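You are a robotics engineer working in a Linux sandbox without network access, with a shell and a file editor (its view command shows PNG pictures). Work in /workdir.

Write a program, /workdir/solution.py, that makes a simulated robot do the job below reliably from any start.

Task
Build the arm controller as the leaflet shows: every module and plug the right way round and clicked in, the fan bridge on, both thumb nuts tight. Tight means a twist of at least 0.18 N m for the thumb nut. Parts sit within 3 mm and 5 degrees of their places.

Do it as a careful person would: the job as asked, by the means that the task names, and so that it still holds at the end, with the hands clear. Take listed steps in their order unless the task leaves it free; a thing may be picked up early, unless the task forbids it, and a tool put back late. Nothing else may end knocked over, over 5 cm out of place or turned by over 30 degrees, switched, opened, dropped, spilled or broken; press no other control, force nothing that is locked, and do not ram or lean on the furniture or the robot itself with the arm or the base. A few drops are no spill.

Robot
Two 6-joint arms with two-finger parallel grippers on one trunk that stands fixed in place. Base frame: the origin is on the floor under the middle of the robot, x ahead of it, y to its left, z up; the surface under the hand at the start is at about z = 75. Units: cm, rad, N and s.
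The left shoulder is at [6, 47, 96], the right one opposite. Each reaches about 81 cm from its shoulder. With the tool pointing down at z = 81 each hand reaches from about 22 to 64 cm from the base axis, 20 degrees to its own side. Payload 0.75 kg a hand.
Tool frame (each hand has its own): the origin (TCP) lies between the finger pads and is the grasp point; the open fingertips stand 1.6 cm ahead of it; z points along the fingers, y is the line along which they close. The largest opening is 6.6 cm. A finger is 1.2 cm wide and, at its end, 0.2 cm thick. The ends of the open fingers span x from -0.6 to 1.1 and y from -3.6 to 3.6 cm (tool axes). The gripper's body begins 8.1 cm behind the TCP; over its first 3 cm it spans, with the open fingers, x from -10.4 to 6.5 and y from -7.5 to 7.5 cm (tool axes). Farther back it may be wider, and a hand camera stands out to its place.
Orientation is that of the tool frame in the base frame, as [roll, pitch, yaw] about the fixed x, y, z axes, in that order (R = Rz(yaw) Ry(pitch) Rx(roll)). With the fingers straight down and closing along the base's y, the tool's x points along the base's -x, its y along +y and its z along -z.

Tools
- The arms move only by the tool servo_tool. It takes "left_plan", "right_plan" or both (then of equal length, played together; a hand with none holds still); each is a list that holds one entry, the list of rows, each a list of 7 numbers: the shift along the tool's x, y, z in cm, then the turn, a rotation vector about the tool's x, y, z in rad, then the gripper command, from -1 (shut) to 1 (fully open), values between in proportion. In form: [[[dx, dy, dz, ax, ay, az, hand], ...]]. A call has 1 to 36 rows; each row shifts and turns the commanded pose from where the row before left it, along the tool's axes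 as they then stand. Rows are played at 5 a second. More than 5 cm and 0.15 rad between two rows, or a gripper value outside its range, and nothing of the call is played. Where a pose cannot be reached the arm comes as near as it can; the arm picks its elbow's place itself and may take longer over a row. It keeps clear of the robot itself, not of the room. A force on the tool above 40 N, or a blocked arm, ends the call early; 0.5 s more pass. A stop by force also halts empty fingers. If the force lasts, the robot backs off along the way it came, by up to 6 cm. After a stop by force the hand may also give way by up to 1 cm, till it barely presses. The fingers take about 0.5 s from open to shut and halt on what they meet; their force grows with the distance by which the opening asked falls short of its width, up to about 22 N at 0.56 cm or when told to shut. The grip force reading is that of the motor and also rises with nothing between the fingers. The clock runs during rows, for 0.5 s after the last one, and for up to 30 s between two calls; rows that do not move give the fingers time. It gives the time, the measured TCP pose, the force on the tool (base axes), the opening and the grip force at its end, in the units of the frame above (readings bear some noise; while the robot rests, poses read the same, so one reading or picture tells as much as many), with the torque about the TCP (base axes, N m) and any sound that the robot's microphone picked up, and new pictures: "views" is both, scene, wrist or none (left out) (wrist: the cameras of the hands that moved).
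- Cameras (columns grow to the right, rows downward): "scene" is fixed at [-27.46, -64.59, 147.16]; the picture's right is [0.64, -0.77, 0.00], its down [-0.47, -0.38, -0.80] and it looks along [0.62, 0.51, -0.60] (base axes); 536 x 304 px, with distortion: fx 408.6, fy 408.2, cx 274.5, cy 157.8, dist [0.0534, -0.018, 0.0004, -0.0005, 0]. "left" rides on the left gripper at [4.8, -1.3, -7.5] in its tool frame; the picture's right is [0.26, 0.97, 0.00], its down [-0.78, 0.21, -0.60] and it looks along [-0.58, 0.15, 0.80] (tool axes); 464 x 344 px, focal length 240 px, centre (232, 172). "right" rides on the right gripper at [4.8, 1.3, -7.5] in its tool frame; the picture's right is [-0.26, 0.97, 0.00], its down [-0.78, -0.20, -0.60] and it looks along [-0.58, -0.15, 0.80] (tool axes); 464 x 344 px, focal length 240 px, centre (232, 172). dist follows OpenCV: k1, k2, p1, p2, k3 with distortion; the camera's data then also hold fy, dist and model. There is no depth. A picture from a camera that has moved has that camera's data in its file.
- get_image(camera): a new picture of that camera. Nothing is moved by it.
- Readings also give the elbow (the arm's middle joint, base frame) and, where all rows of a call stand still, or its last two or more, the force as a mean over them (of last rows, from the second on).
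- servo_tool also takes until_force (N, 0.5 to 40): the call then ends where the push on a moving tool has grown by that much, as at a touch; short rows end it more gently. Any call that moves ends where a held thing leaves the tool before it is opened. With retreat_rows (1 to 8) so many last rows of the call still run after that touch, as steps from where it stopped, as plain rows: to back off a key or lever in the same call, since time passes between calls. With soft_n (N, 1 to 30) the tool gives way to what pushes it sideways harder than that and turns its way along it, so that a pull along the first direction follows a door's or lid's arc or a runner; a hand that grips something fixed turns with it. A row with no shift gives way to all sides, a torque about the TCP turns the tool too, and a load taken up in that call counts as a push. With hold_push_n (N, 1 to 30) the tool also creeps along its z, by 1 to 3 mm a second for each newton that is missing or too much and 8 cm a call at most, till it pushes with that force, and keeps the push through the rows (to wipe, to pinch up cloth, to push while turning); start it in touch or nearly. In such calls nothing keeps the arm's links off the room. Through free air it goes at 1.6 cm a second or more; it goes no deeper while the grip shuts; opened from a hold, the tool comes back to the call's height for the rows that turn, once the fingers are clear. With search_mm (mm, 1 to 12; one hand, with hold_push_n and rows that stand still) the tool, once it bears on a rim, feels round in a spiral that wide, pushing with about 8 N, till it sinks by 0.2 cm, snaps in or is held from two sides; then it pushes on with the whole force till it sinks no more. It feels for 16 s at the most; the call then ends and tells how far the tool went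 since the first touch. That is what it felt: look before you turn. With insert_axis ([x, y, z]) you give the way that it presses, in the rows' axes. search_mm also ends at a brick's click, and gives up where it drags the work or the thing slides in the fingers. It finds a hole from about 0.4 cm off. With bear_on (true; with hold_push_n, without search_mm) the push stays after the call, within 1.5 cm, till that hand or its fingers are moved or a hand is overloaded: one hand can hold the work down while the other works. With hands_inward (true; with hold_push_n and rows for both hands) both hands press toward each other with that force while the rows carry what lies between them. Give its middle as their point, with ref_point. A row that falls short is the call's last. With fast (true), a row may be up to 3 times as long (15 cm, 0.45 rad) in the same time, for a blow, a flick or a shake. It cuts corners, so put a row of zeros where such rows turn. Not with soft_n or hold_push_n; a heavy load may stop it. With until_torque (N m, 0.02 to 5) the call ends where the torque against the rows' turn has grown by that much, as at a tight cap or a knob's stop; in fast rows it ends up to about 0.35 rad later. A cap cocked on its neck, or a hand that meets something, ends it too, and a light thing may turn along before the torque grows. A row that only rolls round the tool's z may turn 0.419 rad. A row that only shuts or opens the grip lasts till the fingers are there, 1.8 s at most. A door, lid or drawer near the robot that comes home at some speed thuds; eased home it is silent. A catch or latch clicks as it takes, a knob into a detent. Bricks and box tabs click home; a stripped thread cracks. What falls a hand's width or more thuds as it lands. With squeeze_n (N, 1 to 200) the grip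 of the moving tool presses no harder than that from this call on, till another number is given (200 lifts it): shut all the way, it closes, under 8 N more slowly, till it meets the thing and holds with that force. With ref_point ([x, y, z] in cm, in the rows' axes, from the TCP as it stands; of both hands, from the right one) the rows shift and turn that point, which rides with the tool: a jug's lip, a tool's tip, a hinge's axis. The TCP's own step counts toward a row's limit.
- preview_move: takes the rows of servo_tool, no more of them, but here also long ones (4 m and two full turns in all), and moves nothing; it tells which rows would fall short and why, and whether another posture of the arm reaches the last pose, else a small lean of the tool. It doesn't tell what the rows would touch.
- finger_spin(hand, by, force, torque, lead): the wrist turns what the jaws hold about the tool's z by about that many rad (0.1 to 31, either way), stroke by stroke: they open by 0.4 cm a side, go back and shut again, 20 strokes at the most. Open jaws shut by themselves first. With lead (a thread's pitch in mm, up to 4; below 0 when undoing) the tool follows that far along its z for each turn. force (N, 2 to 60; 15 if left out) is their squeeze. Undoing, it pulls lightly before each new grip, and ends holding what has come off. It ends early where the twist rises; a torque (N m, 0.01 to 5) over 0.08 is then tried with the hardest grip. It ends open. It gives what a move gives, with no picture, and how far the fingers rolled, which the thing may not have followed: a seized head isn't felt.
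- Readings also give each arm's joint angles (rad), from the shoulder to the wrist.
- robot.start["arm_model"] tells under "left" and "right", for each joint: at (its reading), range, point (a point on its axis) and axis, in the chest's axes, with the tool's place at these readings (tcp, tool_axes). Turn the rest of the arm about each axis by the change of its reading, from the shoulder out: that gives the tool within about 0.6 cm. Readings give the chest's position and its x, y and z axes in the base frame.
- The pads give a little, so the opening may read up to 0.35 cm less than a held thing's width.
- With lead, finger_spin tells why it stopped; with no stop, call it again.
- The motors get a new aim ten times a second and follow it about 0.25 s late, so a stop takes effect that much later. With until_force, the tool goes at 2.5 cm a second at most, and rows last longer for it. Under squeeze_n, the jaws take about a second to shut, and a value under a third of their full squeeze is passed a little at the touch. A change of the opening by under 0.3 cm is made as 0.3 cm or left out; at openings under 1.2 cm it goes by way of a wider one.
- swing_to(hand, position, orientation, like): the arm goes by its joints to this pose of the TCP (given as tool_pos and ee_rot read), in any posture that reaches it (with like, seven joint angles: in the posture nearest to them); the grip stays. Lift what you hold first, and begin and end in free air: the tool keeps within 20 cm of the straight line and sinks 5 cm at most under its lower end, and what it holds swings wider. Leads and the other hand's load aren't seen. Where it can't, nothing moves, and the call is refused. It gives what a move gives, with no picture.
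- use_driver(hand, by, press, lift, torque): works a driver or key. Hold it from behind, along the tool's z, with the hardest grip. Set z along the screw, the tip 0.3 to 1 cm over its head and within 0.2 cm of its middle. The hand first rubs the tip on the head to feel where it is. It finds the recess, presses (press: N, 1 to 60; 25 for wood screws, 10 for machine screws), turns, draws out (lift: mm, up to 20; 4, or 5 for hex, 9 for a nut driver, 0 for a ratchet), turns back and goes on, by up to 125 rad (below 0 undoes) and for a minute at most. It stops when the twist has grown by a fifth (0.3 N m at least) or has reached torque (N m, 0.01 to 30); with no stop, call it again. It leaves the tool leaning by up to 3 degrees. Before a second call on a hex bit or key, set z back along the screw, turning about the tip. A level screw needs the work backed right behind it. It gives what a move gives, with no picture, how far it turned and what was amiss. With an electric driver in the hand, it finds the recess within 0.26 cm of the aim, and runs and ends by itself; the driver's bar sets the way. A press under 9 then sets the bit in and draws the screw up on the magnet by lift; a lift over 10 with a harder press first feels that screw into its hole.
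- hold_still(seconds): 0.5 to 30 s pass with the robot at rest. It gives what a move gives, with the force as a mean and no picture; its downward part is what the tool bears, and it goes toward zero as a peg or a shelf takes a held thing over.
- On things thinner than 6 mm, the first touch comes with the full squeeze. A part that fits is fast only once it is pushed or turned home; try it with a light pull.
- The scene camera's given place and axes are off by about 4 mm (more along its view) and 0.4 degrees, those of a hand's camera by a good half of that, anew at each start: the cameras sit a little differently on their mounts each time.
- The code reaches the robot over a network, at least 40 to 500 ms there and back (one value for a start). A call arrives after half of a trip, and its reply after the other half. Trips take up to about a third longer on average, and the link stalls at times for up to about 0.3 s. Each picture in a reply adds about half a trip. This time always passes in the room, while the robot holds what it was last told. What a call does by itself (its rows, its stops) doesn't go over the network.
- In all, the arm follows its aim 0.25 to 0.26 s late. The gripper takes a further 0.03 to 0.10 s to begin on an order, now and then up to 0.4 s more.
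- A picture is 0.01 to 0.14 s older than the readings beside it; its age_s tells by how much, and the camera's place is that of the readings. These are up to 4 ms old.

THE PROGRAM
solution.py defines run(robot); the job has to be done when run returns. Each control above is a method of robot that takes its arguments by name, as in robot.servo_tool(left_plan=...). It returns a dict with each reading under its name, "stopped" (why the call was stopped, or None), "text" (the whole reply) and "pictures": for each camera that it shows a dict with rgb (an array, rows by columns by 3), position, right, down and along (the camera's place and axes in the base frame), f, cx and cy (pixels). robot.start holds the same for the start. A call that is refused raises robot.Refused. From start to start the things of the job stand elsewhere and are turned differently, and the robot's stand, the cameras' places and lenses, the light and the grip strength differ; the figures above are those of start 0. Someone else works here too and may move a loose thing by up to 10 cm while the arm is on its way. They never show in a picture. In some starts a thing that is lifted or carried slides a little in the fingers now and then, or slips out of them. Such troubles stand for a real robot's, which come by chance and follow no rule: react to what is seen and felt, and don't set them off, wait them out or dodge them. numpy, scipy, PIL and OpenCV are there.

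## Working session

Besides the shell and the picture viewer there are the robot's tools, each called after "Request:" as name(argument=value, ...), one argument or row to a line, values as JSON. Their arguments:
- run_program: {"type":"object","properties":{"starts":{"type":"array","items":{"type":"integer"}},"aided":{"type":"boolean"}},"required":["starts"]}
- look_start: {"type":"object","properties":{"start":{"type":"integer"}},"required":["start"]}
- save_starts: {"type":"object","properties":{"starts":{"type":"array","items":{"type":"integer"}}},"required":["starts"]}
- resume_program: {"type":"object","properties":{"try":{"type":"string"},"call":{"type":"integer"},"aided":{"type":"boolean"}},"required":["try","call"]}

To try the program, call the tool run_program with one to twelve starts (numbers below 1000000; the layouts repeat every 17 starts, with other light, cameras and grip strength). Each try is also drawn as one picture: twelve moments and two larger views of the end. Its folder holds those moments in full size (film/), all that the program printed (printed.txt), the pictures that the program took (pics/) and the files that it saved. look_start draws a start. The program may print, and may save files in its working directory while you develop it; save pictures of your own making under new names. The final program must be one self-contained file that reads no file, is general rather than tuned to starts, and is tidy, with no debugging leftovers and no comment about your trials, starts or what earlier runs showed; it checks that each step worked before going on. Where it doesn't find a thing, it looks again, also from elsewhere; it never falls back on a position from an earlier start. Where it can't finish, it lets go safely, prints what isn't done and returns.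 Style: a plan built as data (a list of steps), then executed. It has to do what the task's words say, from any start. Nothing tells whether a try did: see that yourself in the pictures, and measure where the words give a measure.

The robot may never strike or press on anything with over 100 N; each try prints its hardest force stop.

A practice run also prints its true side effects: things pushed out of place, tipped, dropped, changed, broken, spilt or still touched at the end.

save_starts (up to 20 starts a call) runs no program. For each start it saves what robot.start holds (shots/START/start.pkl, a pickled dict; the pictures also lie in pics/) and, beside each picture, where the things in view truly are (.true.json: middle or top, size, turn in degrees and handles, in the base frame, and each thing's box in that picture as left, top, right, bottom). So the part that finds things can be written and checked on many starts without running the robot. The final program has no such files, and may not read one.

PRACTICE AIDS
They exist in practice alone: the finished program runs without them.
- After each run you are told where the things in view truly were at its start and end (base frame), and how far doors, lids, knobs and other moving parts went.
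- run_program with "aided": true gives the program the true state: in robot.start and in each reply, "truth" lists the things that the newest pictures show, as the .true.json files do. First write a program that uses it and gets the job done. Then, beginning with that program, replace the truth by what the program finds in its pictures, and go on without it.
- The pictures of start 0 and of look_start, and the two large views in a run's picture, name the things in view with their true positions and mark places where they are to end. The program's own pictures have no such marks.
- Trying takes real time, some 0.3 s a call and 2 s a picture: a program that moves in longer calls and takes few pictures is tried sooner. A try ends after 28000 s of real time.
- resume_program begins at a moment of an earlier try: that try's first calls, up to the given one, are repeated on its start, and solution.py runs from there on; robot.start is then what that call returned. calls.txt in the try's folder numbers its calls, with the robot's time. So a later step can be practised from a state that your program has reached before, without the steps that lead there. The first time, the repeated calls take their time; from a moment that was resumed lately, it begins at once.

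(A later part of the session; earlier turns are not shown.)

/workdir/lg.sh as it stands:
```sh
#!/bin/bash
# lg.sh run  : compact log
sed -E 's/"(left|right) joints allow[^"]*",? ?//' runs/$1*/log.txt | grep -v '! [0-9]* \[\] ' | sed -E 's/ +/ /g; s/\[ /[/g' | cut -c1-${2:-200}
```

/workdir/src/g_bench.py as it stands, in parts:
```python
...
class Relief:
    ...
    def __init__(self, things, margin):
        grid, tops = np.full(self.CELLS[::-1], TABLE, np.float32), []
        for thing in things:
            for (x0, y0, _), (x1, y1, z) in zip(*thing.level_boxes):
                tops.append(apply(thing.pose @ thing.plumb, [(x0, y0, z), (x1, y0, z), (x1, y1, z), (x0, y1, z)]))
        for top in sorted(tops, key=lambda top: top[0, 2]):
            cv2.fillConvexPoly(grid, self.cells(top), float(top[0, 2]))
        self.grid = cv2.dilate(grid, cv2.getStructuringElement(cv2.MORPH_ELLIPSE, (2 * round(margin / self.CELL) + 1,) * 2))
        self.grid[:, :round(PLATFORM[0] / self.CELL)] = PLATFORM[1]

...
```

```bash
cd /workdir; grep -lE "np.float32\(0.71\)" runs/029_*/log.txt; ./lg.sh 029_start13 210 | grep -vE 'withdraw|in hand|ease|press|carried|inspect|holds|snap' | head -150 | sed 's/np.float32//g; s/ sd .*//' | head -120
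```

```text
runs/029_start3/log.txt
== look_over_kit () t 0
 look 1 left board 0.45 [15.2 5.7 2.3 0.9 -3.6 0.6]
 look 1 left board 0.83 [19.3 2.8 4.6 0.3 -4.7 0.6]
 look 1 left board 0.83 [19.3 2.8 4.6 0.3 -4.7 0.6]
 look 1 left board 0.83 [19.3 2.8 4.6 0.3 -4.7 0.6]
 look 1 left board 0.82 [2.5 -1.4 0.7 -0.2 -0.7 0.1]
 look 2 left board 0.79 [1.2 1.9 0.5 0.3 -0.5 0. ]
 look 3 left board 0.74 [1.1 -1.4 -0.5 -0.9 -0.1 0.1]
 look 4 left board 0.81 [0.2 -0.2 -0.2 0.1 -0.1 0.1]
 look 5 left board 0.86 [-0.9 -0.4 -1.3 0. -0.1 0.2]
 look 6 left board 0.77 [1. -0.7 -1.2 0.2 0. -0. ]
 found red driver [24.4 134.6 0. -0. 0. -0.3]
 found yellow driver [24. 205.7 -0. 0. -0. -1. ]
 found white driver [-41.2 134.3 0. 0. 0. 1.4]
 found terminal plug [-44.5 -136.4 0. -0. -0. 0.3]
 found fan bridge [107.9 -0.3 0. 0. -0. 0.3]
 found thumb nut [28. -205.7 0. 0. 0. -1.3]
 found thumb nut [27.5 -135.9 0. 0. -0. -0.7]
 found processor [89.1 181.6 0. 0. -0. 0.3]
 found regulator [98.4 -139.9 0. 0. 0. 0.5]
 found relay [98.5 -209.9 -0. -0. -0. 0.5]
 found terminal plug [-47.2 -204.4 0. 0. -0. 0.1]
== plug_in ('processor', 'processor') t 33
 route processor 0.2 left 0.0s
pick processor left across [1. -0. 0.] tilt 0.00 at [40.29 26.89 75.4 ] call 11
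 look 7 left board 0.68 [-0.3 0.8 -0.2 -0.1 -0.2 0. ]
 follow processor 0.72 1.00 [-1.2 -0.4 1. -0. -0. -0.2]
 look 8 left board 0.61 [-0.1 -0. -0.1 -0. -0. 0.1]
 follow processor 0.75 1.00 [-0.3 0.1 -0.1 0. -0. -0. ]
 look 9 left board 0.70 [0.5 -0.6 -0.4 -0.3 0.1 0. ]
 look 10 left board 0.70 [0.4 -0.3 -0.4 -0.2 0.1 0. ]
 look 11 left board 0.71 [0.2 -0.1 -0.1 -0.1 0.1 -0. ]
 look 12 left board 0.69 [0.2 -0.3 -0.1 -0.1 0.1 0. ]
 look 13 left board 0.75 [-0.1 -0.1 -0.3 -0.1 0.1 0. ]
== plug_in ('regulator', 'regulator') t 173
 route regulator 1.9 left 0.1s
pick regulator left across [-1. 0. 0.] tilt 0.24 at [40.31 -5.28 75.4 ] call 105
 look 14 left board 0.72 [-0.7 -1.2 -0.4 0.1 -0.2 -0.2]
 follow regulator 0.80 1.00 [0.7 1.1 0. 0. -0. -0.6]
 look 15 left board 0.54 [-0.2 -0.3 -0.4 -0. -0.1 -0. ]
 follow regulator 0.78 1.00 [0.1 0. -0.1 -0. 0. 0.3]
 look 16 left board 0.68 [-0.5 1. 0.5 -0. -0.2 -0. ]
 look 17 left board 0.66 [-0.3 0.3 0.1 -0. -0. -0. ]
 look 18 left board 0.72 [-0.3 0.4 0.3 0. -0.1 -0.1]
== plug_in ('relay', 'relay') t 246
 route relay 8.6 right spot [39.53 -9.05] up [0. 0. 1.] 0.4s
pick relay right across [-1. 0. 0.] tilt 0.12 at [40.11 -12.27 75.4 ] call 151
 look 19 right board 0.84 [-15.4 3.9 -2.2 -1.8 3.3 0.5]
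 look 20 right board 0.74 [-1.6 -0.2 -1.8 -0.7 0.2 0.3]
 look 21 right board 0.78 [0.1 -0.7 0.5 0. 0.2 0. ]
 look 22 right board 0.79 [0.7 1. 0.4 -0. 0. -0.1]
 follow relay -0.68 1.00 LOST
 follow thumb nut -0.13 1.00 LOST
 found relay [97.8 -209.8 -0.2 0.6 0.6 -0.7]
 LIES OTHERWISE
 look 23 right board 0.70 [1. 0.5 0.2 -0. 0.1 -0.1]
 look 24 right board 0.08 [-1.3 -0.2 0.2 0. -0. -0. ]
 settle relay 2 0.78 (array([42.12, -10.98, 76.53]), array([0., -0., 1.]))
 look 25 right board 0.65 [0.1 0.8 0.3 0.1 0.1 0.1]
 look 26 right board 0.49 [-0. 0.3 -0.1 0.1 0. 0.2]
 settle thumb nut 2 0.84 (array([34.73, -10.64, 76.02]), array([0. , 0.01, 1. ]))
 route relay 5.4 right 0.1s
pick relay right across [0. 1. 0.] tilt -0.12 at [42.12 -10.98 75.35] call 170
 look 27 right board 0.00 [0. 0. 0. 0. 0. 0.]
 follow relay 0.88 0.99 [-2.2 -0.6 -0.1 0. 0. 0.1]
 look 28 right board 0.00 [0. 0. 0. 0. 0. 0.]
 follow relay 0.87 0.99 [-0.3 0.2 -0.1 -0. 0. 0.3]
 look 29 right board 0.73 [0.5 1. 0.5 0.4 -0.2 0.1]
 look 30 right board 0.73 [0.2 0.6 0.3 0.2 -0.2 0.1]
 look 31 right board 0.76 [-0.2 0.3 0.2 0.1 -0.3 0.1]
== plug_in ('red driver', 'BASE') t 392
 route red driver 1.3 left 0.1s
pick red driver left across [0. 1. 0.] tilt -0.00 at [33.59 22.46 75.4 ] call 221
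 look 32 left board 0.70 [0.9 -0.6 0.6 0.1 -0.2 -0.1]
 follow red driver 0.82 0.94 [7.2 11. 0.1 0. -0. 1.9]
 look 33 left board 0.62 [-0.4 -0.7 1. 0.1 -0.2 -0. ]
 follow red driver 0.78 0.93 [-0.1 0.7 0.2 0. 0. -0.4]
 look 34 left board 0.72 [0.2 0.7 -0.7 0. -0. 0.1]
 look 35 left board 0.69 [0.1 0.6 -0.4 0.1 -0. 0.1]
 look 36 left board 0.74 [0.3 0.1 -0.1 0. 0. 0.1]
== plug_in ('yellow driver', 'LIFT') t 472
 route yellow driver 13.9 left 0.0s
pick yellow driver left across [-0. -1. 0.] tilt -0.00 at [34.31 30.65 75.43] call 273
 look 37 left board 0.73 [-0.2 1.1 -0.3 -0.1 0. -0. ]
 follow yellow driver 0.75 1.00 [-0.4 -2. 0.2 0. 0. 0.5]
 look 38 left board 0.54 [-0.2 0.1 0. 0. 0. 0. ]
 follow yellow driver 0.75 0.99 [0.3 -0.5 0.2 0. -0. -0.1]
 look 39 left board 0.73 [0.9 0.5 0.8 0.5 -0.5 -0.1]
 look 40 left board 0.69 [0.4 0.2 0.3 0.3 -0.3 -0. ]
 look 41 left board 0.74 [0.3 0.5 0.2 0. -0.2 -0. ]
== plug_in ('white driver', 'GRIP') t 552
 route white driver 0.1 left 0.1s
pick white driver left across [-0. -1. 0.] tilt -0.00 at [27.06 22.63 75.4 ] call 327
 look 42 left board 0.72 [-0.7 1.2 1.6 -0.1 -0.1 -0. ]
 follow white driver 0.72 1.00 [7.4 7. 0.2 0. 0. 1.8]
 look 43 left board 0.63 [-0.1 0.6 1. 0. -0.1 0.1]
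 follow white driver 0.67 1.00 [-0.3 0.1 0.4 0. -0. -0.5]
 look 44 left board 0.68 [0. -0.9 -0.2 0.1 -0. -0. ]
 look 45 left board 0.66 [0.1 -0.5 -0.3 -0. -0.1 -0. ]
 look 46 left board 0.68 [0.2 -0.2 0.3 0.1 -0.1 0.1]
== plug_in ('terminal plug', 'inner terminal') t 617
 route terminal plug 0.4 left 0.2s
 route terminal plug 1.9 left 0.1s
pick terminal plug left across [-1. 0. 0.] tilt 0.00 at [26. -4.34 75.39] call 372
 look 47 left board 0.70 [-0.5 0.9 -0. -0. 0.2 0.1]
 follow terminal plug -0.10 1.00 LOST
 follow thumb nut -0.36 1.00 LOST
 found terminal plug [-46.9 -135.5 0. -0. -0. 0.4]
 hunches [('thumb nut', (0.54), [34.8, -3.8, 76.1]), ('thumb nut', (0.54), [34.8, -3.8, 76.1])]
 LIES OTHERWISE
 look 48 left board 0.70 [0.1 -0.1 -0.1 0.1 -0.1 -0.2]
 look 49 left board 0.78 [-0.6 0.1 -0.1 0.1 0.1 0. ]
 look 50 left board 0.72 [-0.2 0.1 0.4 -0.3 0.1 -0.1]
 settle terminal plug 3 0.86 (array([27.45, -3.79, 76.51]), array([0., -0., 1.]))
 look 51 left board 0.74 [0.3 -0.7 -0.1 0.3 -0. 0.1]
 follow terminal plug 0.08 1.00 LOST
 found thumb nut [25. -135. 0. 0. -0. -3.]
 hunches [('processor', (0.47), [18.4, -3.9, 84.1])]
 look 52 left board 0.58 [0.1 0.1 -0.1 -0. -0. -0. ]
 look 53 left board 0.10 [-0.8 -0.1 -0. 0. -0.1 0. ]
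```

```bash
cd /workdir; ./lg.sh 029_start3 230 | grep -vE 'withdraw|in hand|ease|press|carried|inspect|holds|snap| roll' | sed 's/np.float32//g; s/ sd .*//' | awk '/LOST|hunches|settle/{c=4} c>0{print; c--}' | head -70; echo; ./lg.sh 029_start13 230 | grep -vE 'withdraw|in hand|ease|press|carried|inspect|holds|snap| roll' | sed 's/np.float32//g; s/ sd .*//' | sed -n '120,175p'
```

```text
 hunches [('terminal plug', (0.71), [27.0, 10.5, 76.5]), ('yellow driver', (0.68), [34.1, -8.1, 76.5]), ('terminal plug', (0.65), [27.0, 6.9, 76.5])]
 found processor [88.1 180.3 0. 0. -0. 0.4]
 found regulator [98.4 -140. 0. 0. 0. -1. ]
 found relay [98.6 -210.1 -0. -0. -0. -0. ]

 look 53 left board 0.10 [-0.8 -0.1 -0. 0. -0.1 0. ]
 settle terminal plug 2 0.87 (array([27.53, -10.79, 76.5 ]), array([0., -0., 1.]))
 look 54 left board 0.64 [-0.5 0.7 0.2 0.1 -0.2 0.1]
 look 55 left board 0.79 [-0.7 0. -0.2 0.1 0. 0. ]
 look 56 left board 0.66 [0.1 0.2 -0.7 -0.3 -0. -0. ]
 settle thumb nut 3 0.77 (array([34.65, -3.68, 76.1 ]), array([0.01, 0.03, 1. ]))
 route terminal plug 0.4 left 0.2s
 route terminal plug 1.9 left 0.1s
pick terminal plug left across [-1. 0. 0.] tilt 0.00 at [27.47 -3.77 75.41] call 394
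 look 57 left board 0.75 [-0.1 0.1 0.3 0. 0.2 -0. ]
 follow terminal plug 0.82 1.00 [-0.3 -0. 0.1 0. -0. 0.1]
 look 58 left board 0.74 [-0.9 0.2 0.1 -0. 0.1 0. ]
 follow terminal plug 0.87 1.00 [0.1 0.1 0. -0. -0. -0.2]
 look 59 left board 0.68 [-0.4 0.4 0. 0.3 -0. -0. ]
 look 60 left board 0.66 [-0.4 0.1 0. 0.3 0.1 0. ]
 look 61 left board 0.73 [0.4 0.3 0.5 0.2 -0.1 -0.1]
== plug_in ('terminal plug', 'outer terminal') t 814
 route terminal plug 2.1 left 0.1s
pick terminal plug left across [-1. 0. 0.] tilt 0.24 at [27.54 -10.79 75.4 ] call 447
 look 62 left board 0.72 [-0.4 -0.4 -0.3 0. -0.1 0.1]
 follow terminal plug 0.32 0.96 LOST
 LIES OTHERWISE
 look 63 left board 0.78 [0.3 -0.2 0.2 0.1 0.1 0. ]
 found terminal plug [-2.7 -162.9 0.3 -0.4 -1.4 -27.7]
 look 64 left board 0.70 [0.1 0.5 0.3 0.1 0. 0. ]
 look 65 left board 0.76 [-0.1 0. 0.1 0.1 -0. 0.1]
 look 66 left board 0.70 [-0.1 0.3 -1.1 -0.3 -0.4 -0. ]
 settle terminal plug 3 0.81 (array([31.82, -6.38, 76.5 ]), array([0., 0., 1.]))
 route terminal plug 1.3 left 0.1s
pick terminal plug left across [-1. 0. 0.] tilt 0.12 at [31.82 -6.38 75.4 ] call 459
 look 67 left board 0.76 [-0.5 0. 0.2 0.1 0. 0. ]
 follow terminal plug 0.82 1.00 [0.1 -0.3 0.1 0. -0. 0.6]
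 look 68 left board 0.68 [-0.4 0.2 -0.2 0. -0.1 -0. ]
 follow terminal plug 0.85 1.00 [-0.1 0. 0.1 0. -0. -0.4]
 look 69 left board 0.70 [-0.3 0.6 0.1 0.4 -0.1 -0.1]
 look 70 left board 0.66 [-0.5 0.1 -0. 0.4 -0.1 -0.1]
 look 71 left board 0.75 [0.1 0.4 0.1 0.3 0. -0.1]
== lay_on_studs ('fan bridge',) t 949
 route fan bridge 0.0 left 0.1s
pick fan bridge left across [0. 1. 0.] tilt -0.00 at [41.43 8.83 75.45] call 507
 look 72 left board 0.36 [-1. 0.6 -0.6 -0.1 -0.1 -0.2]
 follow fan bridge 0.18 0.93 LOST
 hunches [('fan bridge', (0.47), [42.5, 9.9, 76.4])]
 LIES OTHERWISE
 look 73 left board 0.82 [-0.3 -1.1 -0.6 0. -0.1 -0. ]
 found fan bridge [105.3 -0.2 0.1 0. -0. -0.2]
 look 74 left board 0.79 [-0. 0.3 -0.7 -0.1 -0.2 0.1]
 look 75 left board 0.69 [0.8 0.2 -0.5 0.2 0.1 0.2]
 look 76 left board 0.72 [-0.4 0.6 -0.2 -0.1 -0. -0.1]
 settle fan bridge 3 0.61 (array([42.5 , 9.95, 76.3 ]), array([-0., 0., 1.]))
 route fan bridge 0.0 left 0.1s
pick fan bridge left across [0. 1. 0.] tilt 0.00 at [42.5 9.95 75.51] call 519
 look 77 left board 0.29 [-0.8 0.8 -0.5 -0.2 -0. -0.1]
 follow fan bridge 0.68 0.92 [0.1 -0.1 0.1 0.1 -0. 0.1]
 look 78 left board 0.31 [-2.8 0. -0.2 0. -0.1 0.2]
 follow fan bridge 0.71 0.83 [0.4 0.1 -0. 0. -0. 0.1]
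```

```bash
cd /workdir && wc -l src/* && cat src/f_arm.py
```

```text
   80 src/a_geom.py
   66 src/b_shape.py
  148 src/c_models.py
  287 src/d_vision.py
   58 src/e_kin.py
  267 src/f_arm.py
  431 src/g_bench.py
  144 src/h_grasp.py
  274 src/i_steps.py
   67 src/j_plan.py
 1822 total


# ---------------------------------------------------------------- arms that learn where they truly are

FULL_OPENING = 6.6
TOUCH = 7.0                                       # N; the joints' friction alone reads less
FAULT_DOUBT = spreads(*[0.025] * 6, 0.01, 0.01, 0.15, 0.15, 0.5, *[0.08] * 3, *[0.005] * 3)
PLAY = spreads(0.07, 0.07, 0.05, 0.004, 0.004, 0.003)


class Setback(Exception):
    """Something did not go as planned; the step is taken up again from what can be seen."""


class Calibration:
    """A Kalman filter over the faults of both arms and the board's x, y and heading.

    An arm's faults are its joints' offsets, the sag of two joints, its stand's place and its camera's seat.
    """

    FAULTS = {'left': slice(3, 20), 'right': slice(20, 37)}

    def __init__(self):
        self.state = np.zeros(37)
        self.doubt = block_diag(spreads(4, 4, 0.2), FAULT_DOUBT, FAULT_DOUBT)

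    @property
    def pose(self):
        return self.board_pose(self.state)

    def place_board(self, position, yaw):
        self.state[:3] = *position[:2], yaw
        self.doubt[:3], self.doubt[:, :3] = 0, 0
        self.doubt[:3, :3] = spreads(3, 3, 0.15)

    def board_pose(self, state):
        return shift(state[0], state[1], TABLE + TRAY_FLOOR) @ turn(z=state[2])

    def true_pose(self, hand, read, state):
        faults, q = state[self.FAULTS[hand]], joint_angles(hand, read)
        lever = norm((read[:3, 3] - SHOULDER[hand])[:2]) / 50 - 1
        q += faults[:6] + (0, faults[6] * lever, faults[7] * np.cos(q[1] + q[2]), 0, 0, 0)
        return shift(*faults[8:11]) @ tool_pose(hand, q) @ from_vector(faults[11:])

    def on_board(self, arm, state):
        return inverse(self.board_pose(state)) @ self.true_pose(arm.name, arm.read, state)

    def expected_error(self, arm):
        """Covariance of the tool's pose on the board, in the tool's axes, and how that pose depends on the state."""
        back = inverse(self.on_board(arm, self.state))
        slopes = np.stack([to_vector(back @ self.on_board(arm, self.state + 1e-5 * step)) * 1e5
                           for step in np.eye(len(self.state))], 1)
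        return slopes @ self.doubt @ slopes.T + PLAY, slopes

    def learn(self, arm, seen, doubt_left):
        """Take in that a picture shows the tool at this pose on the board."""
        expected, slopes = self.expected_error(arm)
        gain = self.doubt @ slopes.T @ np.linalg.inv(expected)
        self.state = self.state + gain @ to_vector(inverse(self.on_board(arm, self.state)) @ seen)
        self.doubt = self.doubt + gain @ (doubt_left - expected) @ gain.T
        self.doubt[3:, 3:] += 2e-4 * block_diag(FAULT_DOUBT, FAULT_DOUBT)
        arm.slack = inverse(self.on_board(arm, self.state)) @ seen

    def board_was_touched(self):
        self.doubt[:3, :3] += spreads(0.2, 0.2, 0.015)


class HandView(View):
    """A view that knows the hand it was taken from."""

    def __init__(self, picture, arm):
        super().__init__(picture, arm.pose @ arm.mount)
        self.arm, self.width, self.shows_board = arm, arm.width, False

    def fingers(self):
        return [Body(shape, self.pose @ inverse(self.arm.mount) @ shift(y=side * self.width / 2)) for side, shape in FINGERS.items()]


class Arm:
    def __init__(self, robot, name, calibration):
        self.robot, self.name, self.calibration = robot, name, calibration
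        self.slack, self.load, self.clicked, self.parked = np.eye(4), None, False, False
        self.pops = []                            # where the fingertips were when a latch let go
        self.note(robot.start)
        self.opening, self.aim = self.width, self.read
        picture = robot.start['pictures'][name]
        axes = Rotation.from_matrix(np.stack([picture['right'], picture['down'], picture['along']], 1)).as_matrix()
        self.mount = inverse(self.read) @ frame(picture['position'], axes)
        self.mount = shift(*camera_offset([(View(picture, self.mount), self.width)])) @ self.mount

    def note(self, reply):
        self.read = frame(reply[f'{self.name}_tool_pos'], Rotation.from_euler('xyz', reply[f'{self.name}_ee_rot']).as_matrix())
        self.width = reply[f'{self.name}_width']
        self.force = np.array(reply.get(f'{self.name}_mean force', reply[f'{self.name}_ft_force']))
        self.twist = reply[f'{self.name}_ft_torque'][2]
        for line in reply['text'].splitlines():
            if line.startswith('heard'):
                self.clicked |= 'snap' in line or 'click' in line
                self.pops += [apply(self.pose, FINGERTIP)] * line.count('pop')

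    @property
    def pose(self):
        return self.calibration.true_pose(self.name, self.read, self.calibration.state) @ self.slack

    @property
    def angles(self):
        return joint_angles(self.name, self.read)

    def reading_at(self, goal, rounds=4):
        read = goal
        for _ in range(rounds):
            read = read @ inverse(self.calibration.true_pose(self.name, read, self.calibration.state) @ self.slack) @ goal
        return read

    def angles_at(self, goal):
        """The joints' angles for a true pose; None if it is out of reach."""
        q = joint_angles(self.name, goal) - self.calibration.state[Calibration.FAULTS[self.name]][:6]
        return q if (LOWEST_ANGLES < q).all() and (q < HIGHEST_ANGLES).all() else None

    def vantage(self, target, distance, roll, slope=-0.3):
        """How far the tool must lean, and its pose, for the camera to show target at this slope below its axis."""
        sight = self.mount[:3, 3] + distance * self.mount[:3, :3] @ unit((0, slope, 1))
        axis = unit(np.cross((0, 0, -1), target - SHOULDER[self.name]))
        for lean in np.arange(0, 0.91, 0.1):
            pose = shift(*target) @ turn(*lean * axis) @ turn(z=roll) @ POINTING_DOWN @ shift(*-sight)
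            q = self.angles_at(pose)
            if q is not None and q[2] > 0.8:
                return lean, pose
        return np.inf, None

    def picture(self):
        self.slack = np.eye(4)
        return HandView(self.robot.get_image(camera=self.name)['pictures'][self.name], self)

    def play(self, rows, **options):
        """Play rows with the jaws as last ordered; returns why they were stopped, if they were."""
        grip = float(np.clip(2 * self.opening / FULL_OPENING - 1, -1, 1))
        for first in range(0, len(rows), 36):
            plan = [[*map(float, row), grip] for row in rows[first:first + 36]]
            try:
                reply = self.robot.servo_tool(**{f'{self.name}_plan': [plan]}, **options)
            except self.robot.Refused as refusal:
                raise Setback(f'a move was refused: {refusal}') from refusal
            self.note(reply)
            if self.load and self.width < 0.4:
                raise Setback(f'the {self.load.name} slipped out of the fingers')
            if reply['stopped']:
                self.aim = self.read
                return reply['stopped']
        return None

    def move(self, *goals, stride=3.0, straight=True):
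        """Move through free air by way of these true poses."""
        aims = [self.read] + [self.reading_at(goal) for goal in goals]
        rows = [row for a, b in zip(aims, aims[1:]) for row in rows_along(path(self.name, a, b, stride, straight))]
        stopped = self.play(rows + [np.zeros(6)])
        self.aim = self.read
        if stopped:
            raise Setback(f'the {self.name} arm was stopped: {stopped}')

    def nudge(self, motion, still=1):
        """Add a small motion, in the tool's axes, to the command, which then may lie beyond what the tool touches."""
        self.aim = self.aim @ motion
        way = to_vector(motion)
        count = int(max(norm(way[:3]) / 0.4, norm(way[3:]) / 0.1)) + 1
        return self.play([way / count] * count + [np.zeros(6)] * still)

    def relax(self):
        """Take back all that the command lies beyond the tool."""
        self.nudge(inverse(self.aim) @ self.read, still=2)

    def lean(self, force):
        """Add this force to the tool's push, by giving each joint the lead that its share of it takes."""
        q = self.angles
        levers = np.array([tool_pose(self.name, q + 1e-4 * step)[:3, 3] - tool_pose(self.name, q)[:3, 3] for step in np.eye(6)]) * 100
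        return self.nudge(inverse(tool_pose(self.name, q)) @ tool_pose(self.name, q + levers @ force / JOINT_STIFFNESS), still=2)

    def jaws(self, opening):
        self.opening = min(opening, FULL_OPENING)
        self.play(np.zeros((3, 6)))

    def rise(self, height):
        """Go straight up; the shoulder's friction may take a second go."""
        goal = shift(z=height) @ self.pose
        for _ in range(3):
            if goal[2, 3] - self.pose[2, 3] < 0.4:
                break
            self.move(shift(z=0.6) @ goal, stride=2.0)

    def withdraw(self, start, height):
        """Rise to a height over the pose start, in small steps that keep the fingertips from straying sideways."""
        for _ in range(16):
            error = apply(start, FINGERTIP) - apply(self.pose, FINGERTIP)
            if error[2] < -height:
                break
            self.nudge(inverse(self.pose) @ shift(*0.8 * np.clip(error[:2], -0.4, 0.4), 0.33) @ self.pose)
        self.aim = self.read

    def approach(self, goal):
        for _ in range(3):
            self.move(goal, stride=1.0)
            if norm((self.pose - goal)[:3, 3]) < 0.3:
                break

    def press(self, limit):
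        """Lean on what the tool touches, giving way sideways, till it clicks or the push reaches limit."""
        for _ in range(int(limit / 2.5)):
            if self.clicked or self.force[2] >= limit:
                break
            self.lean((*np.clip(0.4 * self.force[:2], -2, 2), -4.0))

    def ease(self, goal, points, gate, depth, tolerance=0.055, guided=False):
        """Sink onto goal in small steps, with these points of the tool centred before they pass the height gate.

        Under the gate, a guided load is left to find its own way. It ends at a touch, a click or depth under goal.
        Returns the height that is left over goal.
        """
        targets = apply(goal, points)
        for _ in range(45):
            errors = targets - apply(self.pose, points)
            error, yaw = errors.mean(0), heading(goal @ inverse(self.pose))
            height, centred = -error[2], np.linalg.norm(errors[:, :2], axis=1).max() < tolerance
            through = height < gate - 0.15
            if self.clicked or self.force[2] > TOUCH or (height < 0.07 - depth and (centred or through)):
                break
            sink = np.clip(height + depth, 0, 0.2) if centred or through else np.clip(height - gate - 0.2, 0, 0.25)
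            error, yaw = (error * 0, 0) if through and guided else (0.7 * np.clip(error, -0.4, 0.4), 0.6 * yaw)
            self.nudge(inverse(self.pose) @ frame(self.pose[:3, 3] + (*error[:2], -sink), about_z(yaw) @ self.pose[:3, :3]))
        return float((apply(self.pose, points) - targets)[:, 2].mean())

    def roll(self, angle, point, advance=0.0, **options):
        """Turn about the line along the tool's z through point, and follow that line by advance."""
        count = int(abs(angle) / 0.14) + 1
        stopped = self.play([[0, 0, advance / count, 0, 0, angle / count]] * count, ref_point=[*map(float, point)], **options)
        if not stopped:
            self.aim = self.aim @ shift(*point) @ turn(z=angle) @ shift(*-np.array(point)) @ shift(z=advance)
        return stopped

    def unroll(self, angle):
        """Roll the open hand quickly till its last joint has this angle."""
        way = angle - self.angles[5]
        count = int(abs(way) / 0.4) + 1
        self.play([[0, 0, 0, 0, 0, way / count]] * count + [np.zeros(6)])
        self.aim = self.read

    def centre(self, goal, point):
        """Bring a point of the tool to where goal has it, in small steps."""
        for _ in range(10):
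            error = apply(goal, point) - apply(self.pose, point)
            if norm(error[:2]) < 0.06 and abs(error[2]) < 0.15:
                break
            self.nudge(inverse(self.pose) @ shift(*0.7 * np.clip(error, -0.4, 0.4)) @ self.pose)
        self.aim = self.read

    def wring(self, point, reading):
        """Roll on in small steps till the twist comes up to this reading. Returns the highest, as a mean of several."""
        highest = 0.0
        for _ in range(16):
            self.roll(0.05, point)
            twists = [self.twist]
            while len(twists) < 5 and abs(np.mean(twists)) > 0.7 * reading:
                self.play(np.zeros((1, 6)))
                twists.append(self.twist)
            highest = max(highest, abs(np.mean(twists)))
            if highest >= reading:
                break
        return highest
```

```bash
cd /workdir && cat src/g_bench.py
```

```text
# ---------------------------------------------------------------- what lies where

FLOOR = TABLE + TRAY_FLOOR
SAFE_HEIGHT, TRANSIT_HEIGHT = 108.0, FLOOR + 9.8  # of the tool: over all that stands near, and over the board
TALL = 103.0                                      # things beyond the tray's ends may be this high
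PLATFORM = (19.0, 83.2)                           # front and top of the robot's own deck
CLEARANCE = 1.2
LYING_DOUBT = spreads(0.35, 0.35, 0.05, 0.003, 0.003, 0.12)
FLAT_DOUBT, LEANING_DOUBT = spreads(0.2, 0.2, 0.02, 0.002, 0.002, 0.2), spreads(0.2, 0.2, 0.15, 0.15, 0.15, 0.2)
VIEW_DOUBT = spreads(0.12, 0.12, 0.03, 0.003, 0.003, 0.01)
SURE, LIKELY, STILL_THERE = 0.62, 0.45, 0.33      # scores of a likeness
Sighting = namedtuple('Sighting', 'score share pose doubt')


class Thing:
    """Its pose counts from its carrier's: a hand, the calibration (which has the board's pose) or nothing."""

    def __init__(self, kind):
        self.kind, self.name, self.shape = kind, kind.name, kind.shape
        self.carrier, self.local, self.known = None, None, False
        self.last_seen, self.doubtful = None, False

    def lose(self):
        self.last_seen = self.middle if self.known else self.last_seen
        self.carrier, self.known, self.doubtful = None, False, self.last_seen is not None

    def put(self, pose, carrier=None):
        self.carrier, self.local, self.known = carrier, inverse(carrier.pose) @ pose if carrier else pose, True
        self.plumb = inverse(pose) @ levelled(pose)
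        middles, halves = self.shape.boxes.mean(1), np.ptp(self.shape.boxes, axis=1) / 2
        middles, halves = middles @ self.plumb[:3, :3], halves @ np.abs(self.plumb[:3, :3])
        self.level_boxes = middles - halves, middles + halves

    @property
    def pose(self):
        return self.carrier.pose @ self.local if self.carrier else self.local

    @property
    def body(self):
        return Body(self.shape, self.pose)

    @property
    def middle(self):
        return apply(self.pose, self.shape.middle)

    @property
    def top(self):
        return apply(self.pose, self.shape.points)[:, 2].max()

    @property
    def upright(self):
        return slant(self.pose) < 0.5

    @property
    def lying(self):
        return self.known and self.carrier is None


def gap(points, thing):
    """How near these points come to a thing when they are lowered from above."""
    local, (low, high) = apply(inverse(thing.pose @ thing.plumb), points)[:, None], thing.level_boxes
    beyond = np.maximum(np.maximum((low - local) * (1, 1, 0), local - high), 0)
    return float(np.sqrt((beyond ** 2).sum(2).min(initial=np.inf)))


class Relief:
    """The heights of some things over a grid on the table, each thing widened by a margin."""

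    CORNER, CELL, CELLS = np.array([0.0, -70.0]), 0.2, np.array([450, 700])

    def __init__(self, things, margin):
        grid, tops = np.full(self.CELLS[::-1], TABLE, np.float32), []
        for thing in things:
            for (x0, y0, _), (x1, y1, z) in zip(*thing.level_boxes):
                tops.append(apply(thing.pose @ thing.plumb, [(x0, y0, z), (x1, y0, z), (x1, y1, z), (x0, y1, z)]))
        for top in sorted(tops, key=lambda top: top[0, 2]):
            cv2.fillConvexPoly(grid, self.cells(top), float(top[0, 2]))
        self.grid = cv2.dilate(grid, cv2.getStructuringElement(cv2.MORPH_ELLIPSE, (2 * round(margin / self.CELL) + 1,) * 2))
        self.grid[:, :round(PLATFORM[0] / self.CELL)] = PLATFORM[1]

    def cells(self, points):
        return np.clip(np.rint((points[..., :2] - self.CORNER) / self.CELL), 0, self.CELLS - 1).astype(np.int32)

    def under(self, points):
        cells = self.cells(points)
        return self.grid[cells[..., 1], cells[..., 0]]

    def headroom(self, points):
        return (points[..., 2] - self.under(points)).min(-1)

    def behind(self, view, pixel):
        """Where a part would stand whose middle shows at this pixel."""
        for height in np.arange(FLOOR + 7.0, TABLE - 0.3, -0.2):
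            point = view.on_plane(pixel, height + 1.2)
            if self.under(point) >= height:
                return np.r_[point[:2], self.under(point)]


def patches(view, mask, height):
    """The patches of a mask, largest first, each as points on the plane at that height."""
    count, labels, stats, _ = cv2.connectedComponentsWithStats(cv2.morphologyEx(
        mask.astype(np.uint8), cv2.MORPH_OPEN, np.ones((3, 3), np.uint8)))
    order = 1 + np.argsort(-stats[1:, cv2.CC_STAT_AREA])
    return [view.on_plane(np.argwhere(labels == i)[:, ::-1], height) for i in order if stats[i, cv2.CC_STAT_AREA] > 300]


def outline(points):
    """Middle, size (short side first) and heading of the short side of the least rectangle round the points."""
    middle, size, angle = cv2.minAreaRect(points[:, :2].astype(np.float32))
    return np.array(middle), np.sort(size), np.radians(angle + 90 * (size[0] > size[1]))


def judge(view, others, body, doubt, halo=3):
    """Fit a part's model to the picture, and score the likeness."""
    fit = locate(view, others, [body], shift(*apply(body.pose, body.shape.middle)), doubt, (1.5, 1.0, 0.7, 0.7))
    body = Body(body.shape, fit.motion @ body.pose)
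    share, off_tint = appraise(view, others, body)
    score = (matches(view, others, [body], 1, halo).max() + fit.agreement) / 2 - max(0.0, off_tint - 0.1)
    return Sighting(score, share, body.pose, fit.doubt)


def guesses(view, others, kind, place, tumbled):
    """The best sighting of a part that stands flat at a place and, if it may have tumbled, of one on each of its faces."""
    origin = shift(*place)
    for i, poses in enumerate(postures(kind)):
        trials = [(*search(view, others, [Body(kind.shape, origin @ pose)], origin, spreads(0.4, 0.4, 0, 0, 0, 0)), pose)
                  for pose in poses]
        motion, _, pose = max(trials, key=lambda trial: trial[1])
        body = Body(kind.shape, origin @ from_vector(motion) @ pose)
        if i == 0:
            yield judge(view, others, body, FLAT_DOUBT)
        if not tumbled:
            break
        yield judge(view, others, body, LEANING_DOUBT)


def settle(scenes, kind, place):
    """The sighting of a part at a place that holds best in all these pairs of a view and the other things in it."""
    def track(seen):
        sightings = []
        for view, others in scenes * 2:
            seen = judge(view, others, Body(kind.shape, seen.pose), seen.doubt + VIEW_DOUBT, halo=10)
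            sightings = (sightings + [seen])[-len(scenes):]
        scores, shares = np.array([seen[:2] for seen in sightings]).T
        scatter = np.ptp([apply(seen.pose, kind.shape.middle) for seen in sightings], axis=0).max()
        flat = slant(seen.pose) < 0.03
        return seen._replace(score=scores @ shares / max(shares.sum(), 1.0) - 0.3 * scatter + 0.02 * flat)

    firsts = [seen for scene in scenes for seen in sorted(guesses(*scene, kind, place, True), key=lambda seen: -seen.score)[:4]]
    return max(map(track, firsts), key=lambda seen: seen.score, default=Sighting(0.0, 0.0, None, None))


class Bench:
    def __init__(self, robot):
        self.calibration = Calibration()
        self.arms = [Arm(robot, name, self.calibration) for name in SHOULDER]
        self.board, self.tray = (Thing(Kind(name, 1, 1, shape, []))
                                 for name, shape in (('board', board_shape()), ('tray', tray_shape())))
        self.parts = [Thing(kind) for kind in KIT for _ in range(kind.count)]
        self.focus = np.r_[np.mean([arm.read[:2, 3] for arm in self.arms], 0), FLOOR]
        self.calibrated = []

    def things(self, without=()):
        return [thing for thing in [self.tray, self.board] + self.parts if thing.known and thing not in without]

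    def fitted(self):
        return [part for part in self.parts if part.carrier is self.calibration]

    def bodies(self, view, without=()):
        floor = [] if self.tray.known else [Body(BARE_FLOOR, shift(*self.focus))]
        return [thing.body for thing in self.things(without)] + floor + view.fingers()

    def relief(self, margin, without=()):
        return Relief([thing for thing in self.things(without) if thing.carrier not in self.arms], margin)

    def beyond_tray(self, points):
        """How far points lie outside the tray, across it and along it."""
        return np.abs(apply(inverse(self.tray.pose), points)[..., :2]) - TRAY_SIZE / 2

    def overhang(self, points):
        """How far the hand with these points reaches past the tray's ends, where something tall may stand."""
        beyond = self.beyond_tray(points)[..., 1] if self.tray.known else 0.0
        return np.maximum(beyond * (points[..., 2] < TALL), 0).max(-1)

    # -------- getting about

    def use(self, arm):
        """Have this arm, and only this one, over the work."""
        for other in self.arms:
            if other is not arm:
                self.park(other)
        if arm.parked:
            arm.move(self.perch(arm), straight=False)
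            arm.parked = False

    def perch(self, arm):
        outward = (self.focus if self.board.known else arm.pose[:3, 3]) - SHOULDER[arm.name]
        place = SHOULDER[arm.name][:2] + unit(outward[:2]) * min(norm(outward[:2]), 45.0)
        return shift(*place, SAFE_HEIGHT) @ turn(z=np.arctan2(outward[1], outward[0])) @ POINTING_DOWN

    def park(self, arm):
        if not arm.parked:
            self.travel(arm, self.perch(arm))
            arm.move(tool_pose(arm.name, PARKING_ANGLES[arm.name]), straight=False)
            arm.parked = True

    def travel(self, arm, goal, opening=None):
        """Go to goal clear of all that is known. A load is carried low, so that it has no height to fall from."""
        start, load, relief = arm.pose, arm.load, self.relief(CLEARANCE)
        stride, least = (1.5, FLOOR) if load else (3.0, TRANSIT_HEIGHT)
        points = np.vstack([PALM_POINTS, open_fingers(arm.width)]
                           + ([apply(load.local, lattice(load.shape.low, load.shape.high, 1.5))] if load else []))

        def way(*stops):
            poses = np.array([start] + [pose for a, b in zip(stops, stops[1:]) for pose in path(arm.name, a, b, stride)[1:]])
            hands = np.array([apply(pose, points) for pose in poses])
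            needs = np.maximum(poses[:, 2, 3] + CLEARANCE - relief.headroom(hands), least)
            needs[[0, -1]] = np.maximum(needs, poses[:, 2, 3])[[0, -1]]
            along = stride * np.arange(len(poses))
            heights = (needs - np.abs(along[:, None] - along)).max(1)
            heights = np.minimum(np.maximum.accumulate(heights), np.maximum.accumulate(heights[::-1])[::-1])
            hands[..., 2] += (heights - poses[:, 2, 3])[:, None]
            poses[:, 2, 3] = heights
            overhangs = self.overhang(hands)
            risk = (10 * (np.maximum(overhangs - max(1.5, *overhangs[[0, -1]]), 0) ** 2).sum()
                    + 20 * sum(arm.angles_at(pose) is None for pose in poses))
            return risk + len(poses) + (0.5 * (hands[..., 2].min(1) - FLOOR).sum() if load else 0), risk, poses

        ways = [way(start, goal)]
        if self.tray.known and (load or ways[0][1] > 0):
            for via in apply(self.tray.pose, lattice((-8, -16, 0), (8, 16, 0), 4.0)):
                via[2] = max(start[2, 3], goal[2, 3]) if load else max(min(start[2, 3], goal[2, 3]), least)
                ways.append(way(start, frame(via, start[:3, :3]), frame(via, goal[:3, :3]), goal))
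        poses = min(ways, key=lambda way: way[0])[2]
        arm.rise(poses[0][2, 3] - start[2, 3])
        arm.opening = opening or arm.opening
        arm.move(*poses[1:], poses[-1], goal, stride=1.5 * stride)

    def look_at(self, target, distance, roll=0.0, slope=-0.3):
        """Look at target with the hand that is better placed, from farther off if it has no room; None if out of reach."""
        arm = min(self.arms, key=lambda arm: arm.vantage(target, distance, roll, slope)[0] + 0.35 * arm.parked)
        if self.board.known:
            self.calibrate(arm)
        relief, points = self.relief(CLEARANCE), np.vstack([PALM_POINTS, open_fingers(FULL_OPENING)])
        for distance in np.arange(distance, 45.0, 3.0):
            pose = arm.vantage(target, distance, roll, slope)[1]
            if pose is not None and self.overhang(apply(pose, points)) < 2 and relief.headroom(apply(pose, points)) > 2:
                self.use(arm)
                self.travel(arm, pose, FULL_OPENING)
                return self.look(arm)
        return None

    # -------- the board and the tray

    def look(self, arm):
        """Take a picture and learn from the board, if it is in it, where the hand is."""
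        view = arm.picture()
        view.shows_board = self.board.known and self.register(view)
        return view

    def fit_board(self, view):
        built, doubt = [self.board] + self.fitted(), self.calibration.expected_error(view.arm)[0]
        scales = (2.0, 1.2, 0.7, 0.7) if view.arm in self.calibrated else (4.0, 3.0, 2.0, 1.2, 0.7, 0.7)
        return locate(view, self.bodies(view, built), [thing.body for thing in built], view.arm.pose, doubt, scales)

    def register(self, view):
        arm, fit = view.arm, self.fit_board(view)
        seen = inverse(fit.motion @ self.board.pose) @ arm.pose
        as_expected = arm in self.calibrated and norm((inverse(self.board.pose) @ arm.pose - seen)[:3, 3]) < 0.3
        if fit.agreement < (0.4 if as_expected else 0.55):
            return False
        self.calibration.learn(arm, seen, fit.doubt)
        view.pose = arm.pose @ arm.mount
        return True

    def find_board(self):
        earlier = [(self.focus[:2], PCB_SIZE, heading(self.board.pose))] if self.board.known else []
        self.board.lose()
        targets = [self.focus + (x, y, 0) for y in (0, 18, -18) for x in (0, -12, 12)]
        for _ in range(14):
            view = targets and self.look_at(targets.pop(0), 33.0)
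            if not view:
                continue
            red, green, blue = blur(view.image, 1.5).transpose(2, 0, 1)
            green = (green > 1.35 * red) & (green > 1.12 * blue) & (green > 25)
            for middle, size, yaw in earlier + [outline(points) for points in patches(view, green, FLOOR + PCB_TOP)[:2]]:
                if np.abs(size / PCB_SIZE - 1).max() < 0.2 and self.try_board(view, middle, yaw):
                    self.focus, self.board.doubtful = self.board.pose[:3, 3], False
                    return
                if size.max() < 1.3 * PCB_SIZE.max() and size.prod() > 25 and norm(middle - view.on_plane((232, 80), FLOOR)[:2]) > 2:
                    targets.insert(0, np.r_[middle, FLOOR])
        raise Setback('the board is nowhere to be seen')

    def try_board(self, view, middle, yaw):
        def agreement(yaw):
            self.calibration.place_board(middle, yaw)
            self.board.put(self.calibration.pose, self.calibration)
            return self.fit_board(view).agreement

        agreement(max((yaw, wrap(yaw + np.pi)), key=agreement))
        if not self.register(view):
            self.board.lose()
        return self.board.known

    def calibrate(self, arm):
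        """Look at the board from three sides, once for each arm."""
        if arm in self.calibrated:
            return
        self.use(arm)
        seen = 0
        for distance, roll in ((30.0, 0.0), (22.0, 1.1), (22.0, -1.1)):
            pose = arm.vantage(self.focus, distance, roll)[1]
            if pose is not None:
                self.travel(arm, pose)
                seen += self.look(arm).shows_board
        if seen < 2:
            self.board.doubtful = True
            raise Setback(f'the {arm.name} hand does not see the board')
        self.calibrated.append(arm)

    def find_tray(self):
        """Gather the tray's blue from views round the board till it has the tray's size."""
        views, blue_points = [], []
        for distance, roll in ((30.0, 0.0), (36.0, 0.5), (36.0, -0.5)):
            for y in (0, 17, -17):
                view = self.look_at(apply(self.board.pose, (0, y, 0)), distance, roll)
                if view:
                    views.append(view)
                    red, green, blue = blur(view.image, 1.5).transpose(2, 0, 1)
                    for points in patches(view, (blue > 1.3 * red) & (green > 1.17 * red) & (blue > 1.06 * green) & (blue > 60), FLOOR):
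                        distances = np.linalg.norm(points - self.focus, axis=1)
                        blue_points += [points] * bool(distances.min() < 16 and distances.max() < 40)
            middle, size, yaw = outline(np.vstack(blue_points + [self.focus]))
            if np.abs(size - TRAY_SIZE).max() < 3.5:
                self.tray.put(shift(*middle, TABLE) @ turn(z=yaw))
                return views
        raise Setback('the tray is not to be made out')

    # -------- the loose parts

    def follow(self, view, part, least_share=0.7):
        """Correct a part's pose if the view should show it; lose the part if it is not there."""
        others, sight = self.bodies(view, [part]), part.middle - view.pose[:3, 3]
        if norm(sight) < 38 and unit(sight)[2] < -0.6 and appraise(view, others, part.body)[0] > least_share:
            seen = judge(view, others, part.body, LYING_DOUBT)
            if seen.score > STILL_THERE:
                part.put(seen.pose, part.carrier)
            else:
                part.lose()

    def identify(self, view, place):
        """The sighting and the kind of part that best explain what is seen at a place."""
        others, best = self.bodies(view), (Sighting(0.0, 0.0, None, None), None)
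        for kind in KIT:
            tumbled = any(part.kind is kind and part.doubtful and not part.known for part in self.parts)
            share, off_tint = appraise(view, others, Body(kind.shape, shift(*place) @ turn(z=heading(self.board.pose))))
            if share > 0.4 and (tumbled or off_tint < 0.55):
                for seen in guesses(view, others, kind, place, tumbled):
                    if seen.share > 0.6 and seen.score > best[0].score:
                        best = seen, kind
        return best

    def missing(self, kind=None):
        return [part for part in self.parts if not part.known and kind in (None, part.kind)]

    def take_stock(self, view, margin=0.0):
        """Follow the lying parts, and seek the missing ones in the spots of the picture that nothing explains.

        Returns the sightings that call for a closer look, with their kinds, the best first.
        """
        for part in self.parts:
            if part.lying:
                self.follow(view, part)
        relief, hunches = self.relief(0.0), []
        for pixel in odd_spots(view, self.bodies(view)) if self.missing() else []:
            place = relief.behind(view, pixel)
            taken = any(gap(place[None], part) < 0.3 for part in self.parts if part.lying)
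            on_board = place[2] > FLOOR + 1 and not any(part.doubtful for part in self.missing())
            if self.missing() and self.beyond_tray(place).max() < margin and not taken and not on_board:
                seen, kind = self.identify(view, place)
                if seen.score > SURE and self.missing(kind):
                    self.missing(kind)[0].put(seen.pose)
                elif seen.score > LIKELY:
                    hunches.append((seen, kind))
        return sorted(hunches, key=lambda hunch: -hunch[0].score)

    def examine(self, part):
        """Look at a part from three sides and settle how it lies; lose it if it is not there after all."""
        views = [self.look_at(part.middle, 18.0, roll, slope=0.0) for roll in (0.0, 1.6, -1.6)]
        place = np.r_[part.middle[:2], self.relief(0.0, [part]).under(part.middle)]
        seen = settle([(view, self.bodies(view, [part])) for view in views if view], part.kind, place)
        if seen.score > STILL_THERE:
            part.put(seen.pose)
            part.doubtful = False
        else:
            part.lose()

    def find_parts(self):
        """Look where the missing parts were last seen, then over the tray and beside it, till all are known."""
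        vantages = [(np.r_[part.last_seen[:2], FLOOR], 24.0, roll, 12.0) for roll in (0.0, 1.6)
                    for part in self.parts if part.doubtful and part.last_seen is not None]
        vantages += [(apply(self.tray.pose, (x, y, TRAY_FLOOR)), distance, roll, margin)
                     for x, distance, roll, margin in ((0, 30, 0, 0), (5, 26, 0.5, 0), (-5, 26, -0.5, 12), (0, 30, -1.0, 12), (0, 30, 1.0, 12))
                     for y in (0, 16, -16)]
        tried = []
        while True:
            for part in self.parts:
                if part.lying and part.doubtful:
                    self.examine(part)
            if not self.missing() or not vantages:
                return
            *vantage, margin = vantages.pop(0)
            view = self.look_at(*vantage)
            for seen, kind in self.take_stock(view, margin) if view else []:
                middle = apply(seen.pose, kind.shape.middle)
                if self.missing(kind) and all(norm(middle - other) > 1.5 for other in tried):
                    tried.append(middle)
                    part = self.missing(kind)[0]
                    part.put(seen.pose)
                    part.doubtful = True

    def survey(self):
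        """See to it that the board, the tray and the parts are known."""
        if self.board.doubtful or not self.board.known:
            self.find_board()
        if not self.tray.known:
            for view in self.find_tray():
                self.take_stock(view)
        self.find_parts()
```

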